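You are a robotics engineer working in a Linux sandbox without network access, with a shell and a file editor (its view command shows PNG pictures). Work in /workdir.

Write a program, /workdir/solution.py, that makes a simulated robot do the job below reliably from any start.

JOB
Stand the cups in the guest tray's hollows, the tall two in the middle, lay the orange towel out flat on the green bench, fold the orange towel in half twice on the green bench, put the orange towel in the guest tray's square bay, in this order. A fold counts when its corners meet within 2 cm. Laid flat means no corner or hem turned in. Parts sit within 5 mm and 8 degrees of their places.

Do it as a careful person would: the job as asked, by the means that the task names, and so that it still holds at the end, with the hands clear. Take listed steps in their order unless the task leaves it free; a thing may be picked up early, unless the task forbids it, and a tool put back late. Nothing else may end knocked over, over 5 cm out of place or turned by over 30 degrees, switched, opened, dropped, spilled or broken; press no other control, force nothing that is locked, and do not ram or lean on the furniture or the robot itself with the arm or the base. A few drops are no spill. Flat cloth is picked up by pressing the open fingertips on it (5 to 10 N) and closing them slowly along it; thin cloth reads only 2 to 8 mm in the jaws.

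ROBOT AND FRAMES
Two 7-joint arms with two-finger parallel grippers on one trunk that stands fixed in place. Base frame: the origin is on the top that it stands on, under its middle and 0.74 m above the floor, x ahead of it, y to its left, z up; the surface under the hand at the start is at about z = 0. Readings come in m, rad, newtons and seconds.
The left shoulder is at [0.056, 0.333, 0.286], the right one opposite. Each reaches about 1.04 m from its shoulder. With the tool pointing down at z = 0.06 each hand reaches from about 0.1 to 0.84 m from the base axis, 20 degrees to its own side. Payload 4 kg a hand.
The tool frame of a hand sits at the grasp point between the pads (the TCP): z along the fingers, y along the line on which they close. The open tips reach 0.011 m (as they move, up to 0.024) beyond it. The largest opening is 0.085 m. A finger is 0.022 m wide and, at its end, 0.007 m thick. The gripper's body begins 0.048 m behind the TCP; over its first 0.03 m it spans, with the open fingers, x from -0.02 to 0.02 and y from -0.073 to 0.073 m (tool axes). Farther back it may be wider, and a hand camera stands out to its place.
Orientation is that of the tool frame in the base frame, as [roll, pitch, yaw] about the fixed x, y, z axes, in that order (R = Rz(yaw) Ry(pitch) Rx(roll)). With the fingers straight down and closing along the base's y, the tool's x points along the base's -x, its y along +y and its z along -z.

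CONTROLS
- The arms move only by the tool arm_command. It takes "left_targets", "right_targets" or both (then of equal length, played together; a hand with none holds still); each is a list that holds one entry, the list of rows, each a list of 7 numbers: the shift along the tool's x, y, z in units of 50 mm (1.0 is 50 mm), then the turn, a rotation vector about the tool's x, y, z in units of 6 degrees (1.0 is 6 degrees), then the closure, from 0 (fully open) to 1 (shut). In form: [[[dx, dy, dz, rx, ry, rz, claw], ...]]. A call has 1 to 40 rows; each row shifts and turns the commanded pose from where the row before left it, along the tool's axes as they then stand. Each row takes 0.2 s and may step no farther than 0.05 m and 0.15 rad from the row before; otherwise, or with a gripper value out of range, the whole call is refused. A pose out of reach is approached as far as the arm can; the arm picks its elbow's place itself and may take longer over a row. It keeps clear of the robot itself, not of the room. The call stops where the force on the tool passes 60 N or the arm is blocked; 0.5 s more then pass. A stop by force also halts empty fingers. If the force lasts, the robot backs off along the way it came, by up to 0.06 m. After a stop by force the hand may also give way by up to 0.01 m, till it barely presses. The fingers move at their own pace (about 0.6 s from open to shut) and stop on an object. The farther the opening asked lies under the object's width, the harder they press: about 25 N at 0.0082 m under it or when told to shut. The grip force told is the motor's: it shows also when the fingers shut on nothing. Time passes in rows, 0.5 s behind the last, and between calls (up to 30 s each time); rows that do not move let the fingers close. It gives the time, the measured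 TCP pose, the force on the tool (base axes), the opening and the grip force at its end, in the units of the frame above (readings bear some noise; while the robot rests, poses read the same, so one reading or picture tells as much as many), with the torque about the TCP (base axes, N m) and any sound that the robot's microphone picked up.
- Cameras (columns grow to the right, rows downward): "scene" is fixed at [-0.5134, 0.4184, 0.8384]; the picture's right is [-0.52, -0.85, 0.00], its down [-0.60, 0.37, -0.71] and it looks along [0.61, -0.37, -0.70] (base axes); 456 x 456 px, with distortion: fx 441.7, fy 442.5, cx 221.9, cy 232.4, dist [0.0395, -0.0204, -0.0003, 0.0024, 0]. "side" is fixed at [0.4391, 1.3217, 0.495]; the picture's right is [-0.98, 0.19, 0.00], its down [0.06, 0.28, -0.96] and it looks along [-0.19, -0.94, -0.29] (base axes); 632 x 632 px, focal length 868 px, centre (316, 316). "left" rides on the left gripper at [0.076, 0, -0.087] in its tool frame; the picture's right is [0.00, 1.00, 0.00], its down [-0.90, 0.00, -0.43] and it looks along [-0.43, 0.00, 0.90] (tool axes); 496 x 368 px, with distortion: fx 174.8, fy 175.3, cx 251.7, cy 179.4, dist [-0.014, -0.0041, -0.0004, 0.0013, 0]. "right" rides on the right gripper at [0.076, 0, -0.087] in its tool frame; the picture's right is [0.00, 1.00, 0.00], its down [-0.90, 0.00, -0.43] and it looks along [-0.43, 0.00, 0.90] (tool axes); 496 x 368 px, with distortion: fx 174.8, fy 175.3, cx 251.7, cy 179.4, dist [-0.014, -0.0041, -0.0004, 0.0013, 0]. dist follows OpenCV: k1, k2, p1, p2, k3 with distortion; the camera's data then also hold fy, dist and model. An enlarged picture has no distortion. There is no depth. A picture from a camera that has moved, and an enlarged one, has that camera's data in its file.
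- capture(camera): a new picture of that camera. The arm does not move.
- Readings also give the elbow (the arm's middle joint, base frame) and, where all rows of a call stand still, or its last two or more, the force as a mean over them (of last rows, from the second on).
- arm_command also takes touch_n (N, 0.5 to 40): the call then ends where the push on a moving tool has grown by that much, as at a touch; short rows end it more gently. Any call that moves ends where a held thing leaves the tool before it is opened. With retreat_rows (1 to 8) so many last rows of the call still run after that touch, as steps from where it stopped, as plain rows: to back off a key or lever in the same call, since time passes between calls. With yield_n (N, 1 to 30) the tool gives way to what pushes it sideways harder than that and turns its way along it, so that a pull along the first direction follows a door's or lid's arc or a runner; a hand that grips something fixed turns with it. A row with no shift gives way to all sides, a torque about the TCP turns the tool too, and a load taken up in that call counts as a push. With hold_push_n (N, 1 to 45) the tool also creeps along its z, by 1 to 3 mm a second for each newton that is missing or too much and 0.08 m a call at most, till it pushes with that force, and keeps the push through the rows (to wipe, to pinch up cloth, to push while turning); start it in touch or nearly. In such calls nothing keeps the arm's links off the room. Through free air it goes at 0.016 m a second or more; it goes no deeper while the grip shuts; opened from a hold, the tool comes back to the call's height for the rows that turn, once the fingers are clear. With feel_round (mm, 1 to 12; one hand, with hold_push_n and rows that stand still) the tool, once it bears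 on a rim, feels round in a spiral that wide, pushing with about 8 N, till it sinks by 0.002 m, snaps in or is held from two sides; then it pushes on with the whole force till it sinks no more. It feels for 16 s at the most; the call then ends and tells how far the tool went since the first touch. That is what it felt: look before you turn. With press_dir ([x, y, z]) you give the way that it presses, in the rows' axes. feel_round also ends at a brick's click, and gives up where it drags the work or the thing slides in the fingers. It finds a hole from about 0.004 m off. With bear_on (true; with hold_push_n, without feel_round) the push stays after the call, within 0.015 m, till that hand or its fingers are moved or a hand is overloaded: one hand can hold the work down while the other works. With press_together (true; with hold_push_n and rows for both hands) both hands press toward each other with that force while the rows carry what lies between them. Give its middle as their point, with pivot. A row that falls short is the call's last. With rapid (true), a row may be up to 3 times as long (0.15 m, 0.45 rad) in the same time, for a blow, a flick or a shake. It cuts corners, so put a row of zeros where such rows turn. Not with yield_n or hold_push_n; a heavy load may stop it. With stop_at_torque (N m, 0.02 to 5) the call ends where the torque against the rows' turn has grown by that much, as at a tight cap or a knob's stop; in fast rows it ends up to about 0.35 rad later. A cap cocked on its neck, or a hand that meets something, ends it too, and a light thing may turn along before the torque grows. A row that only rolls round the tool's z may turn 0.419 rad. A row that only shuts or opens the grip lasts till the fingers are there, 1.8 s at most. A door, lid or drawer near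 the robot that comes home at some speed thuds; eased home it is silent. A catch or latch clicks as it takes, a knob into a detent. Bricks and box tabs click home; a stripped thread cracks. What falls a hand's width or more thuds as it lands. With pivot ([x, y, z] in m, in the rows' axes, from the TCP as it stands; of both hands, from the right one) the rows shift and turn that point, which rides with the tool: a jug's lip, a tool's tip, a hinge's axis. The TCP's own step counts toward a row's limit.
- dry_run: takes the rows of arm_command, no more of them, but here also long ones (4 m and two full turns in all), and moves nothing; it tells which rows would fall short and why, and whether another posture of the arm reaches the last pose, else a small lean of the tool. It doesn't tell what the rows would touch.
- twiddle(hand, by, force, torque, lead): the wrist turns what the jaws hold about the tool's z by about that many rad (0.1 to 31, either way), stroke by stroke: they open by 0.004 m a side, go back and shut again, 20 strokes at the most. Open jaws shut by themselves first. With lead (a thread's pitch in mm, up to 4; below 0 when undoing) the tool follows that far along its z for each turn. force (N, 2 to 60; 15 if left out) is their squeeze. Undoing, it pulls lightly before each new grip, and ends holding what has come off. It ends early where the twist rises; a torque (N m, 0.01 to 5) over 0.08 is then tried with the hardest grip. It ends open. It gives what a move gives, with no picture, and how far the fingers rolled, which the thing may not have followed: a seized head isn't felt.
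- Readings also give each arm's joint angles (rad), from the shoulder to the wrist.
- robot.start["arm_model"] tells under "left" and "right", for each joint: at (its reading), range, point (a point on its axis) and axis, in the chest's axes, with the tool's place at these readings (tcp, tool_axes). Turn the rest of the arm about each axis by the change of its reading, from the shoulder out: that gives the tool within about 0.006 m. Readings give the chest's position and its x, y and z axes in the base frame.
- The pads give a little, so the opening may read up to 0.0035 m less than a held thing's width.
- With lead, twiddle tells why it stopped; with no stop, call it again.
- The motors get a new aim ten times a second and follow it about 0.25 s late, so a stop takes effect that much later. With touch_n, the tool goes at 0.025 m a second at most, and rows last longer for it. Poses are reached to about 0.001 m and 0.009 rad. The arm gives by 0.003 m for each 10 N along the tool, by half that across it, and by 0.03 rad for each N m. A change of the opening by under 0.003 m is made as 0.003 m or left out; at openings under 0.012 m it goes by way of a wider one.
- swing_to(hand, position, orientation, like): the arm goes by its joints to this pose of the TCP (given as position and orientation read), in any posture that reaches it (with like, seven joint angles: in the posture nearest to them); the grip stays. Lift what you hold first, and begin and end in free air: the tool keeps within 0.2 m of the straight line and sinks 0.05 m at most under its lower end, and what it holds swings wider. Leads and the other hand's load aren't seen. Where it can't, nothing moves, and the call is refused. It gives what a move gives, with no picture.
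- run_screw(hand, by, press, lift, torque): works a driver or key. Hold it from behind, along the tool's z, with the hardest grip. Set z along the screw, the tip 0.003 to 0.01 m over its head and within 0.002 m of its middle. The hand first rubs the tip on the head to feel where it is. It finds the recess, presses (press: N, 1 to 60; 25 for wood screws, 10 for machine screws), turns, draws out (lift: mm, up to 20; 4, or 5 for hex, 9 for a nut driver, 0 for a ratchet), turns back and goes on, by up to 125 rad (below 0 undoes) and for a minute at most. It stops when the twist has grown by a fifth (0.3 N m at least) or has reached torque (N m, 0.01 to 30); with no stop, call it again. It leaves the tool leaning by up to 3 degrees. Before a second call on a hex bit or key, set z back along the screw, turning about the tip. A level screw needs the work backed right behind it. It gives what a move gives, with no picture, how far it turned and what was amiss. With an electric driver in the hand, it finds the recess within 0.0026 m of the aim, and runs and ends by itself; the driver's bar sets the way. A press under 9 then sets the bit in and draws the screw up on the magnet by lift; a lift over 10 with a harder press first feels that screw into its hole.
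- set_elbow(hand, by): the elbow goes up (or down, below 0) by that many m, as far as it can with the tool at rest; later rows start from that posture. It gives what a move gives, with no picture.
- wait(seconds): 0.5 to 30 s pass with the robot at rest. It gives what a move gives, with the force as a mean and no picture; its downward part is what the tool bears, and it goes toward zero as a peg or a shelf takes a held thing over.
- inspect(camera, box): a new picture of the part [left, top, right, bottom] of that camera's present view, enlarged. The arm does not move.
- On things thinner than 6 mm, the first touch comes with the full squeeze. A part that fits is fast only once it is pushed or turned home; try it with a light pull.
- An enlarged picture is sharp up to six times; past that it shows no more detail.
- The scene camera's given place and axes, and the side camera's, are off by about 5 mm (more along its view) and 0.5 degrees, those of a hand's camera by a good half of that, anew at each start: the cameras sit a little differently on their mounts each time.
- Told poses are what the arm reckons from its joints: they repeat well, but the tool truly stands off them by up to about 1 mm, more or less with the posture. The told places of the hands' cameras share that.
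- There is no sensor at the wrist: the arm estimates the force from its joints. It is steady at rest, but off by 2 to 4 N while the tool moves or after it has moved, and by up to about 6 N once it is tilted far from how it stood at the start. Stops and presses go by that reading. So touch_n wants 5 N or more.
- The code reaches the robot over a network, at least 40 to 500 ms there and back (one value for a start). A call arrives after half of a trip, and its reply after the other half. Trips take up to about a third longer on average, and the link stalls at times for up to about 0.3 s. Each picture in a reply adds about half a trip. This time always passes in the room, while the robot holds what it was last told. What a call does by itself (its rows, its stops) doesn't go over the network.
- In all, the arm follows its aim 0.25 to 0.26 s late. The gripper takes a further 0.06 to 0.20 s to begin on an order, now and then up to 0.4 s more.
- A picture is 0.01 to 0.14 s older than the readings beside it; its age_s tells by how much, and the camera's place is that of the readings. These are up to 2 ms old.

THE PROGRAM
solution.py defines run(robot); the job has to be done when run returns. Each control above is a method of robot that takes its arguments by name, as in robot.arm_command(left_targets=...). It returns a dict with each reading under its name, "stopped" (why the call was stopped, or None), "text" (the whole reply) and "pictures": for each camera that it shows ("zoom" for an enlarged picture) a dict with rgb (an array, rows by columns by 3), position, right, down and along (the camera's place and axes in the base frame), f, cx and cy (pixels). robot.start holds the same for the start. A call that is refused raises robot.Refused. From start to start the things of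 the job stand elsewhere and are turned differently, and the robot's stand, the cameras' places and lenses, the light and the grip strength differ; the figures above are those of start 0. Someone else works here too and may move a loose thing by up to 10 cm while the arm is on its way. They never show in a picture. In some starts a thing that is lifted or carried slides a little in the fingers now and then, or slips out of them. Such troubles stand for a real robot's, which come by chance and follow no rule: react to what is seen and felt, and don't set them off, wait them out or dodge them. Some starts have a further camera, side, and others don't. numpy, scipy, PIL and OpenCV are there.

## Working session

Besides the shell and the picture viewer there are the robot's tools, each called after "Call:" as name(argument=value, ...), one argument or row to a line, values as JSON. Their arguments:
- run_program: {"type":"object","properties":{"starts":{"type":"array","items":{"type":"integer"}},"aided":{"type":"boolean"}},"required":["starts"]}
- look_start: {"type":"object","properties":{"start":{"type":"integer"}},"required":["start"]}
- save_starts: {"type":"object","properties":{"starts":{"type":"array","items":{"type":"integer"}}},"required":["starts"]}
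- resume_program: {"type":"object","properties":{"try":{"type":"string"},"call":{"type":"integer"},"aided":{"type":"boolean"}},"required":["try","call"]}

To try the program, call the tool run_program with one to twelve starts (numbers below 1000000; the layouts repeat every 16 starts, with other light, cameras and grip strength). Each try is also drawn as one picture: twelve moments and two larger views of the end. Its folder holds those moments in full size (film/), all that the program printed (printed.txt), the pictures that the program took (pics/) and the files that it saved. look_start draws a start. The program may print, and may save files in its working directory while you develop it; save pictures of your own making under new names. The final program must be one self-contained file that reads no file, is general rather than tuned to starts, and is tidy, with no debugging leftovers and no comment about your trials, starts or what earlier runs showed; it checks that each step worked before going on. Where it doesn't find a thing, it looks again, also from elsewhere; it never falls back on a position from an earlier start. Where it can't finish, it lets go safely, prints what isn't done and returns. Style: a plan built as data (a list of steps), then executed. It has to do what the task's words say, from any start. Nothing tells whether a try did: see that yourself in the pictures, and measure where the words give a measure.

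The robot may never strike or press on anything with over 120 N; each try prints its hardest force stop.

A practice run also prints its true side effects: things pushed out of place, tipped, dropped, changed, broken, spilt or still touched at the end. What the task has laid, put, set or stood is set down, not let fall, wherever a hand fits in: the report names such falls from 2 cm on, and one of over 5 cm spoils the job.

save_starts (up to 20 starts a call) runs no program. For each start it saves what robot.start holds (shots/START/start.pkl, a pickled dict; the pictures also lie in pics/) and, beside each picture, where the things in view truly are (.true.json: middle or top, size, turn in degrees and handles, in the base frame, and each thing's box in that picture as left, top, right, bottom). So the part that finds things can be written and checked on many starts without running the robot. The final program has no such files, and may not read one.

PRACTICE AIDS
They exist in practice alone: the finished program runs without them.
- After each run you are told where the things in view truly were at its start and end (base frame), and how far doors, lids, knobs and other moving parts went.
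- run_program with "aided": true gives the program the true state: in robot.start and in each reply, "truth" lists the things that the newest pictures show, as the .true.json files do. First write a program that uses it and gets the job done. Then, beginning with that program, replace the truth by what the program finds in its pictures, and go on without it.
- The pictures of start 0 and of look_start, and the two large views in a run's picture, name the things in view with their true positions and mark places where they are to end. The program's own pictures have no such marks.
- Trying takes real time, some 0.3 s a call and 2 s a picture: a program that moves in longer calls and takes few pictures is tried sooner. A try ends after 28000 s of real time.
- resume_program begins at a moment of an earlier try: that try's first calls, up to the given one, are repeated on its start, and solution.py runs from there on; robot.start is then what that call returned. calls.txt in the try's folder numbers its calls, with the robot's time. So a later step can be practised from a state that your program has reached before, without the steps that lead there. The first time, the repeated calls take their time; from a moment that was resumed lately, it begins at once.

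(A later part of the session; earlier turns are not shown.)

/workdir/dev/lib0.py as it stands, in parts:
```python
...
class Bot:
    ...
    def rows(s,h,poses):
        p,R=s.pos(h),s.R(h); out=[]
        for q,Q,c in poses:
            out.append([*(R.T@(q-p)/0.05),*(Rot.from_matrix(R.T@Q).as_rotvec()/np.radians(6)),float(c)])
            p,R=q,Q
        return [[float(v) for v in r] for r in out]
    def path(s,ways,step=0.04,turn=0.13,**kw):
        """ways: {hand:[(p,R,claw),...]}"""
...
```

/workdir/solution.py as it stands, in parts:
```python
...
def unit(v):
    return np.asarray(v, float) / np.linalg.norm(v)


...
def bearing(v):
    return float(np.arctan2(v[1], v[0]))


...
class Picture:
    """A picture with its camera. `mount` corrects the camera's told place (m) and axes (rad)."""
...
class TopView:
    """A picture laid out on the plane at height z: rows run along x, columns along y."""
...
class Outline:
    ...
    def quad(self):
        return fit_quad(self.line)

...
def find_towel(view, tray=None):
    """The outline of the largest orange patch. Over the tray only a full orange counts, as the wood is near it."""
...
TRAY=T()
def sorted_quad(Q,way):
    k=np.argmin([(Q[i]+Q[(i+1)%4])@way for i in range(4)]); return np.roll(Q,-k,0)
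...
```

View /workdir/tmp/m.png

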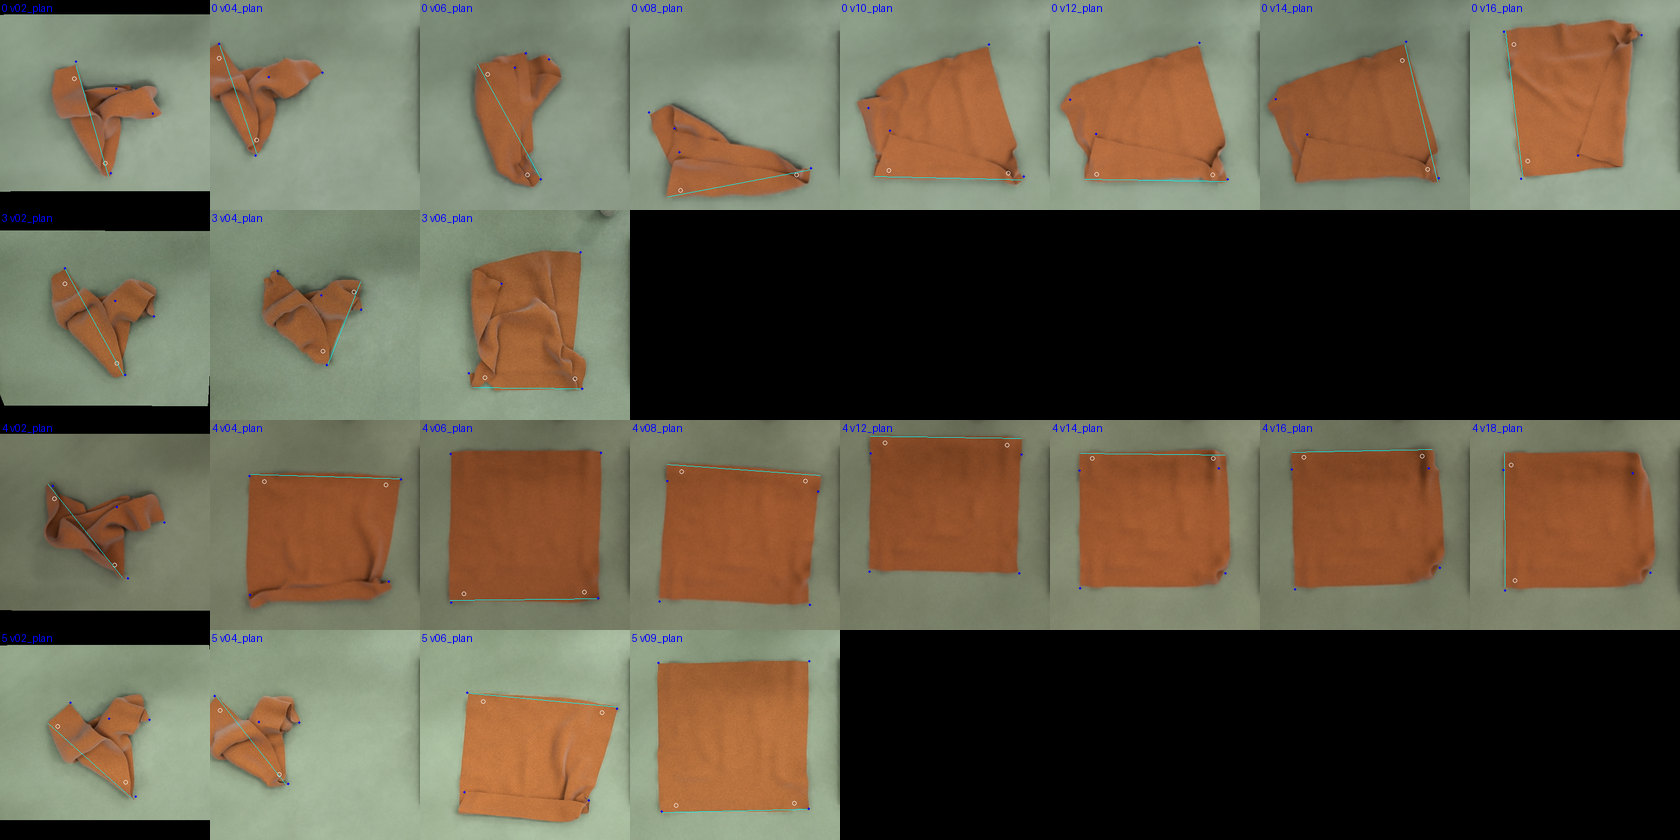

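```bash
cd /workdir && cat > dev/off4.py <<'E'
import sys,os,glob,pickle; sys.path[:0]=['/workdir','/workdir/dev']
import solution as S,numpy as np
tag=sys.argv[1]; rows=[]
for run in sys.argv[2:]:
  for f in sorted(glob.glob(f'/workdir/runs/{run}_start*/v*_{tag}.pkl')):
    d=pickle.load(open(f,'rb')); P=S.Picture(d); P.position,P.axes=d['used']; t=d['truth']; C=np.array(t['own_corners']); c=np.array(t['centre'][:2])
    v=S.TopView(P,c,0.17,0.003 if tag=='fold1' else 0.006); k=int(f.split('start')[1].split('/')[0]); S.TRAY.c=np.array({6:[.37,.23],9:[.37,.38],11:[.42,.28]}.get(k,[.42,.23]))
    o=S.find_towel(v,S.TRAY); D=np.linalg.norm(C[:,None,:2]-C[:,:2],axis=-1); g=np.sort(D,axis=1)[:,1].max() if D.max()>0.15 else D.max()
    Q=o.quad; i=np.linalg.norm(Q-C[:,:2].mean(0),axis=1).argmin() if tag!='fold1' else np.argmax(o.sides); Q=np.roll(Q,-i,0); s=np.linalg.norm(np.roll(Q,-1,0)-Q,axis=1)
    ang=[np.degrees(np.arccos(S.unit(Q[j-1]-Q[j])@S.unit(Q[(j+1)%4]-Q[j])))-90 for j in range(4)]
    r=cv=S.cv2.minAreaRect((1000*o.line).astype(np.float32))[1]
    rows.append((g,f"{f.split('/')[3]:12} gap {g*1e3:3.0f} area {o.area*1e4:5.1f} rect {min(r):.0f}x{max(r):.0f}={r[0]*r[1]/100:.0f} sides {np.round(s*1e3).astype(int)} ang {np.round(ang).astype(int)} lacks {np.round(np.roll(o.lacks,-i)*1e3).astype(int)}"))
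for g,l in sorted(rows): print(l)
E
python3 dev/off4.py fold2 017 018; python3 dev/off4.py fold1 017 018
```

```text
017_start9   gap  16 area 198.1 rect 140x144=202 sides [144 139 140 138] ang [ 0 -2  1  0] lacks [7 3 2 3]
017_start1   gap  22 area 207.1 rect 144x148=213 sides [143 144 142 149] ang [-1  1  1 -1] lacks [11  7  4  3]
017_start8   gap  23 area 192.8 rect 141x143=202 sides [137 141 136 138] ang [ 1 -2  1  0] lacks [6 4 3 1]
017_start5   gap  24 area 204.2 rect 145x148=215 sides [152 140 138 146] ang [-4 -2  4  1] lacks [16 10  1  5]
018_start11  gap  26 area 204.3 rect 142x155=220 sides [139 136 140 157] ang [-6  7  1 -2] lacks [13  2  3  1]
017_start3   gap  27 area 208.0 rect 141x157=221 sides [159 139 140 140] ang [-4 -4  4  4] lacks [16  2  1  2]
017_start10  gap  27 area 202.9 rect 145x147=213 sides [148 140 136 145] ang [-4 -1  3  2] lacks [14  1  1  1]
018_start2   gap  32 area 209.1 rect 144x155=224 sides [145 141 136 156] ang [-5  1  5 -1] lacks [10  3  6  2]
018_start8   gap  33 area 206.5 rect 147x148=218 sides [149 140 137 150] ang [-5  0  4  1] lacks [15  4  1  1]
018_start10  gap  35 area 202.8 rect 146x150=219 sides [147 139 135 154] ang [-7  3  3  1] lacks [23  4  2  1]
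017_start6   gap  36 area 193.5 rect 143x148=211 sides [147 133 129 151] ang [-8  1  6  1] lacks [19  7  1  3]
018_start6   gap  38 area 201.8 rect 149x155=231 sides [150 133 133 159] ang [-11   4   6   1] lacks [25  2  6  3]
018_start5   gap  40 area 203.9 rect 143x152=218 sides [144 140 137 152] ang [-5  3  2  0] lacks [19  2  2  1]
018_start9   gap  41 area 202.2 rect 147x158=233 sides [146 132 134 162] ang [-11   7   5  -1] lacks [26  3  1  1]
018_start1   gap  44 area 208.9 rect 145x160=233 sides [153 138 133 170] ang [-13   6   6   1] lacks [25  6  7  7]
017_start4   gap  53 area 222.8 rect 159x161=255 sides [170 142 136 162] ang [-11  -2  10   3] lacks [31  3  1  3]
017_start11  gap  55 area 209.0 rect 144x152=219 sides [146 142 137 154] ang [-5  1  3  0] lacks [14  5  2  2]
017_start0   gap  63 area 221.9 rect 151x174=262 sides [149 147 138 186] ang [-11   8   7  -4] lacks [43  4  2  3]
018_start7   gap  78 area 232.6 rect 155x182=282 sides [194 137 136 165] ang [-18  -4  12   9] lacks [47  4  1  1]
017_start7   gap  89 area 237.7 rect 157x194=304 sides [178 155 126 221] ang [-22   7  17  -2] lacks [67 19  3  2]
017_start2   gap  98 area 237.4 rect 159x191=304 sides [185 149 134 221] ang [-25  12  13   0] lacks [77  9 10  4]
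018_start8   gap   4 area 380.0 rect 142x276=393 sides [272 141 271 135] ang [ 1 -1  0  0] lacks [2 1 6 5]
018_start6   gap   5 area 380.4 rect 140x277=389 sides [271 138 273 138] ang [ 1  0  0 -1] lacks [1 0 2 5]
018_start10  gap   6 area 378.6 rect 138x280=386 sides [278 137 277 135] ang [0 0 0 0] lacks [7 3 4 7]
018_start7   gap   6 area 395.9 rect 144x283=407 sides [279 142 277 140] ang [0 0 0 1] lacks [1 0 6 4]
018_start2   gap   8 area 393.8 rect 143x284=406 sides [279 141 284 139] ang [ 2  0  0 -2] lacks [2 0 6 7]
017_start4   gap   8 area 390.3 rect 142x281=399 sides [276 141 276 139] ang [-1  1 -1  1] lacks [1 1 4 3]
018_start1   gap   9 area 386.7 rect 141x281=397 sides [277 136 279 141] ang [ 1 -1  2 -2] lacks [0 3 4 7]
017_start10  gap   9 area 386.9 rect 140x280=392 sides [276 139 276 138] ang [0 0 0 0] lacks [2 1 4 5]
017_start1   gap   9 area 393.0 rect 143x281=402 sides [275 142 278 140] ang [-1  2 -3  2] lacks [0 2 6 2]
017_start0   gap  10 area 378.4 rect 138x280=388 sides [273 137 277 136] ang [-1  2 -3  1] lacks [1 1 5 3]
017_start2   gap  10 area 397.9 rect 143x284=407 sides [281 141 280 140] ang [-2  2 -2  2] lacks [1 1 4 2]
017_start8   gap  10 area 370.7 rect 137x278=381 sides [273 134 274 135] ang [ 0  0  0 -1] lacks [1 1 2 7]
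017_start3   gap  11 area 390.3 rect 142x282=400 sides [276 140 277 140] ang [ 0  1 -1  0] lacks [1 1 4 3]
018_start5   gap  12 area 375.5 rect 140x278=389 sides [272 136 278 134] ang [ 1  2 -3  0] lacks [2 2 7 6]
017_start9   gap  12 area 389.2 rect 143x279=398 sides [276 139 277 139] ang [-1  1 -1  1] lacks [1 1 4 5]
017_start5   gap  14 area 387.5 rect 141x281=397 sides [274 139 277 139] ang [-2  3 -3  2] lacks [1 1 6 3]
018_start11  gap  16 area 387.8 rect 140x287=402 sides [286 137 276 137] ang [-3 -2  2  3] lacks [11  9  2  7]
018_start9   gap  17 area 381.1 rect 140x279=389 sides [274 136 277 139] ang [ 0  1 -1 -1] lacks [ 3  2 10  3]
017_start7   gap  22 area 386.1 rect 139x283=394 sides [279 137 282 137] ang [ 1  0  0 -1] lacks [1 8 8 9]
017_start6   gap  25 area 371.3 rect 136x276=377 sides [271 135 276 134] ang [ 1  1 -2 -1] lacks [1 1 6 7]
017_start11  gap  55 area 396.8 rect 143x284=406 sides [277 141 283 140] ang [ 2  1 -1 -1] lacks [1 2 7 8]
```

```bash
cd /workdir && cat > dev/off5.py <<'E'
import sys,os,glob,pickle,re,ast; sys.path[:0]=['/workdir','/workdir/dev']
import solution as S,numpy as np
for run in sys.argv[1:]:
  for f in sorted(glob.glob(f'/workdir/runs/{run}_start*/v*_fold1.pkl')):
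    d=pickle.load(open(f,'rb')); P=S.Picture(d); P.position,P.axes=d['used']; t=d['truth']; C=np.array(t['own_corners'])[:,:2]; c=np.array(t['centre'][:2])
    v=S.TopView(P,c,0.17,0.003); k=int(f.split('start')[1].split('/')[0]); S.TRAY.c=np.array({6:[.37,.23],9:[.37,.38],11:[.42,.28]}.get(k,[.42,.23]))
    o=S.find_towel(v,S.TRAY); a,b,c_,d_=S.sorted_quad(o.quad,S.X); e=S.unit((c_+d_-a-b)); i=np.argsort(C[:,1]); A,B=C[i[:2]].mean(0),C[i[2:]].mean(0)
    true=S.bearing(B-A)-np.pi/2; dg=lambda x:round(float(np.degrees(x-true)),1)
    L=open(os.path.dirname(f)+'/log.txt').read().split('\n'); g=[l for l in L if l.startswith('TOWEL fold2')]; F=np.array(ast.literal_eval(re.search(r'\[\[.*\]\]',g[0])[0]))[:,:2]; fan=(F[i[:2]].mean(0)-F[i[2:]].mean(0))*1e3
    off=np.array(ast.literal_eval([l for l in L if l.startswith('OFF')][0][4:]))
    print(f.split('/')[3],[l for l in L if l.startswith('VAR')][0][4:],'e',dg(S.bearing(e)),'near',dg(S.bearing(a-b)-np.pi/2),'far',dg(S.bearing(d_-c_)-np.pi/2),'true',round(float(np.degrees(true)),1),'pos',round(1e3*float((o.quad.mean(0)+off-(A+B)/2)@S.unit(B-A)),1),'trail-lead across',round(fan[0]),'along',round(fan[1]),[l for l in L if l.startswith('HELD')][-2])
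E
python3 dev/off5.py 017 018
```

```text
017_start0 0 0.055 0.035 0.03 e -1.2 near 0.6 far 0.4 true 0.5 pos 3.3 trail-lead across 0 along -12 HELD [0.009]
017_start1 1 0.075 0.035 0.03 e -1.2 near 0.9 far 0.5 true -1.1 pos 0.3 trail-lead across 1 along -11 HELD [0.0033]
017_start10 10 0.055 0.0 0.05 e -0.1 near 0.3 far 0.0 true 0.1 pos 0.1 trail-lead across 9 along -21 HELD [0.0105]
017_start11 11 0.075 0.0 0.05 e 4.8 near 4.5 far 4.3 true -3.8 pos 12.2 trail-lead across -10 along -31 HELD [0.0032]
017_start2 2 0.055 0.0 0.03 e -2.1 near -0.1 far -0.3 true 0.3 pos 0.3 trail-lead across 9 along -45 HELD [0.008]
017_start3 3 0.075 0.0 0.03 e 0.0 near 0.6 far 0.6 true -1.1 pos 0.2 trail-lead across 12 along -12 HELD [0.0032]
017_start4 4 0.055 0.035 0.04 e -1.7 near -0.2 far -0.7 true 0.2 pos 0.3 trail-lead across 24 along -33 HELD [0.0036]
017_start5 5 0.075 0.035 0.04 e -1.3 near 0.8 far 0.8 true -0.8 pos 1.3 trail-lead across 8 along -6 HELD [0.0036]
017_start6 6 0.055 0.0 0.04 e 1.4 near 1.8 far 1.6 true -1.1 pos -5.2 trail-lead across 2 along -7 HELD [0.0036]
017_start7 7 0.075 0.0 0.04 e 1.8 near 1.3 far 1.3 true -1.3 pos 11.0 trail-lead across -3 along -38 HELD [0.0092]
017_start8 8 0.055 0.035 0.05 e 0.3 near 0.0 far 0.4 true 0.0 pos 2.6 trail-lead across -7 along -9 HELD [0.0035]
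017_start9 9 0.075 0.035 0.05 e -0.8 near 0.2 far 0.2 true -0.2 pos 0.5 trail-lead across 1 along 1 HELD [0.0033]
018_start1 1 0.05 0 0 e 1.8 near 0.9 far -0.2 true -2.6 pos -1.5 trail-lead across -24 along -16 HELD [0.0059, 0.0019]
018_start10 10 0.05 1 0.004 e 0.3 near 0.3 far 0.1 true 3.4 pos -2.8 trail-lead across -6 along -2 HELD [0.004, 0.0107]
018_start11 11 0.07 1 0.004 e 0.1 near 0.5 far 0.5 true -0.5 pos 4.8 trail-lead across 5 along -12 HELD [0.0048, 0.0044]
018_start2 2 0.07 0 0 e 0.6 near -0.8 far -0.4 true 0.8 pos 1.2 trail-lead across -17 along -14 HELD [0.0052, 0.0041]
018_start5 5 0.07 1 0 e -0.2 near 0.9 far 0.5 true 1.7 pos 2.9 trail-lead across 11 along -16 HELD [0.0032, 0.0036]
018_start6 6 0.036 0 0.004 e -0.1 near -0.4 far -0.4 true 0.4 pos -7.3 trail-lead across 29 along 14 HELD [0.0065, 0.002]
018_start7 7 0.05 0 0.004 e 0.7 near 0.7 far 0.9 true -0.2 pos 6.8 trail-lead across 1 along -47 HELD [0.01, 0.0088]
018_start8 8 0.07 0 0.004 e 0.3 near -0.8 far 0.4 true -0.4 pos 3.1 trail-lead across 4 along -22 HELD [0.0039, 0.0039]
018_start9 9 0.036 1 0.004 e -1.5 near -1.1 far -1.7 true 6.6 pos -5.6 trail-lead across 3 along -18 HELD [0.004, 0.0023]
```

```bash
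cd /workdir && cat > dev/tips.py <<'E'
import sys,glob,re,ast,numpy as np
def tip(o): return 0.0238 - 0.0128 * (o / 0.085) ** 3
for run in sys.argv[1:]:
  for d in sorted(glob.glob(f'/workdir/runs/{run}_start*')):
    L=open(d+'/log.txt').read().split('\n'); out=[]
    I=[i for i,l in enumerate(L) if l.startswith('HELD')][-3:]
    for i in I:
        for back in (3,2):
            m=re.search(r'\| l (\[.*?\]) F(\[.*?\]) w(\S+)',L[i-back])
            if not m: continue
            p,F,w=ast.literal_eval(m[1]),ast.literal_eval(m[2]),float(m[3])
            out.append(f"F0 {F[2]:4.1f}" if back==3 else f"w{w*1e3:.0f} tip {1e3*(p[2]-tip(w)):.1f} F{F[2]:5.1f} |")
    print(d.split('/')[-1],*out)
E
python3 dev/tips.py 017; grep -B3 -A1 HELD runs/017_start1/log.txt | tail -12 | cut -c1-150; cat dev/e2.py dev/e3.py
```

```text
017_start0 F0  0.2 w36 tip 1.7 F  6.0 | F0  0.6 w55 tip 1.8 F  2.6 | F0  0.1 w42 tip 2.9 F  3.2 |
017_start1 F0 -0.4 w36 tip 1.7 F  4.8 | F0  0.1 w76 tip 1.7 F  3.1 | F0  0.4 w43 tip 3.3 F  2.3 |
017_start10 F0  0.5 w36 tip 1.6 F  7.7 | F0  1.8 w56 tip 1.6 F  4.2 | F0  1.5 w62 tip 2.9 F  3.5 |
017_start11 F0  1.4 w36 tip 1.7 F  7.1 | F0  0.1 w75 tip 1.7 F  7.0 | F0  0.6 w63 tip 3.1 F  2.9 |
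017_start2 F0  0.2 w36 tip 1.6 F  7.9 | F0  0.6 w56 tip 1.6 F  4.7 | F0  0.3 w41 tip 2.6 F  3.7 |
017_start3 F0  3.2 w36 tip 1.3 F  7.5 | F0  1.9 w75 tip 1.5 F  4.6 | F0  0.2 w44 tip 2.7 F  6.0 |
017_start4 F0 -0.3 w37 tip 1.4 F  5.3 | F0  1.6 w56 tip 1.7 F  4.7 | F0  0.8 w52 tip 3.1 F  3.2 |
017_start5 F0 -0.1 w36 tip 1.8 F  8.2 | F0 -0.6 w75 tip 2.1 F  3.6 | F0  0.4 w52 tip 3.1 F  4.8 |
017_start6 F0  1.7 w36 tip 1.6 F  6.3 | F0  0.9 w55 tip 1.4 F  4.9 | F0  0.3 w52 tip 2.8 F  3.8 |
017_start7 F0 -0.7 w36 tip 1.6 F  4.7 | F0 -0.5 w76 tip 1.5 F  4.1 | F0 -0.8 w52 tip 2.4 F  2.4 |
017_start8 F0  0.1 w36 tip 1.2 F  6.0 | F0 -0.4 w55 tip 1.3 F  1.9 | F0 -1.2 w62 tip 3.3 F -0.1 |
017_start9 F0  0.8 w36 tip 1.3 F  9.1 | F0  1.8 w75 tip 1.5 F  7.1 | F0  0.4 w63 tip 2.9 F  4.4 |
--
  t 112.2 arm | l [0.4394,-0.0889,0.1147] F[-3.6,-1.1,0.1] w0.0751 g0.1 ez0.58 q[0.7,0.8,-0.3,1.3,0.2,1.1,2.2] | r [0.3798,-0.4793,0.2323] F[0.9,-0.2,
  t 113.8 arm | l [0.4399,-0.0896,0.0164] F[-0.7,0.2,3.1] w0.0759 g1.3 ez0.53 q[0.7,0.9,-0.2,1.4,0.3,0.8,2.2] | r [0.3798,-0.4793,0.2324] F[0.9,-0.2,0
  t 122.9 arm | l [0.4402,-0.0893,0.0476] F[-1.9,-2.0,-1.5] w0.0033 g24.0 ez0.55 q[0.7,0.9,-0.3,1.4,0.3,0.9,2.2] | r [0.3798,-0.4793,0.2323] F[0.9,-0.
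HELD [0.0033]
TOWEL pinched [[0.37, 0.018, 0.005], [0.374, -0.196, 0.002], [0.38, -0.201, 0.001], [0.379, 0.017, 0.001]] 0.39 0.054
--
  t 143.2 arm | l [0.4425,-0.0078,0.1213] F[-2.3,-0.9,0.4] w0.0433 g0.1 ez0.61 q[0.9,0.7,0.4,1.6,-0.3,1.0,-0.5] | r [0.3798,-0.4793,0.2323] F[0.9,-0.2
  t 144.8 arm | l [0.443,-0.0078,0.0254] F[-2.3,-0.1,2.3] w0.0433 g0.0 ez0.57 q[0.9,0.8,0.3,1.6,-0.4,0.7,-0.4] | r [0.3798,-0.4793,0.2324] F[0.9,-0.2,
  t 147.6 arm | l [0.4431,-0.0283,0.0494] F[-1.3,-1.0,-1.6] w0.0044 g7.8 ez0.57 q[1.0,0.8,0.3,1.6,-0.3,0.8,-0.5] | r [0.3798,-0.4793,0.2323] F[0.8,-0.
HELD [0.0044]
TOWEL pinched [[0.379, -0.126, 0.001], [0.383, -0.136, 0.004], [0.39, -0.147, 0.001], [0.393, -0.136, 0.001]] 0.24 0.049
def run(robot):
    b=Bot(robot)
    C=np.array(tw(robot.start)['own_corners'])
    g=C[2]+np.array([0.018,-0.010,0])
    pinch(b,'right',g,down(0.5)); show(b)
    b.cap('right')
    b.go('right',[g[0],g[1],0.1],step=0.02); show(b)
    b.cap('right'); b.cap('side')
    b.go('right',[0.4,-0.15,0.50],down(0),step=0.03); show(b)
    b.upd(robot.wait(seconds=2)); show(b)
    b.cap('right');b.cap('scene');b.cap('side'); show(b)
    b.go('left',[0.4,0.15,0.3],down(-np.pi/2,0.8))
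    b.cap('left'); show(b)
def run(robot):
    b=Bot(robot)
    t=tw(robot.start); C=np.array(t['own_corners']); m=np.array(t['centre'])
    top(b,'right',m,0.3,70)
    g2=C[2]+0.018*unit((m-C[2])*[1,1,0]); g3=C[3]+0.018*unit((m-C[3])*[1,1,0])
    a=head(g3-g2)
    # right: camera away from the left hand
    b.path({'right':[([g2[0],g2[1],0.15],down(a))],'left':[([g3[0],g3[1]+0.2,0.2],down(a-np.pi/2))]})
    pinch2(b,{'right':(g2,down(a)),'left':(g3,down(a-np.pi/2-0.5))}); show(b)
    b.path({'right':[([g2[0],g2[1],0.15],)],'left':[([g3[0],g3[1],0.15],)]}); show(b)
    y=m[1]; L=0.085
    b.path({'right':[([0.48,y-L,0.32],down(np.pi/2-0.8))],'left':[([0.48,y+L,0.32],down(-np.pi/2+0.3))]}); show(b)
    b.cap('scene'); b.cap('side'); b.cap('right'); b.cap('left')
    b.path({'right':[([0.55,y-L,0.29],),([0.50,y-L,0.22],),([0.27,y-L,0.028],)],'left':[([0.55,y+L,0.29],),([0.5,y+L,0.22],),([0.27,y+L,0.028],)]},step=0.025); show(b)
    b.cap('side'); b.cap('right'); b.cap('left')
    b.path({h:[(None,None,0.5),(b.pos(h)+[0,0,0.1],None,0.5)] for h in HANDS}); show(b)
    b.go('left',[0.4,0.25,0.25],down(0),0)
    top(b,'right',tw(b.r)['centre'],0.4,80); show(b)
```

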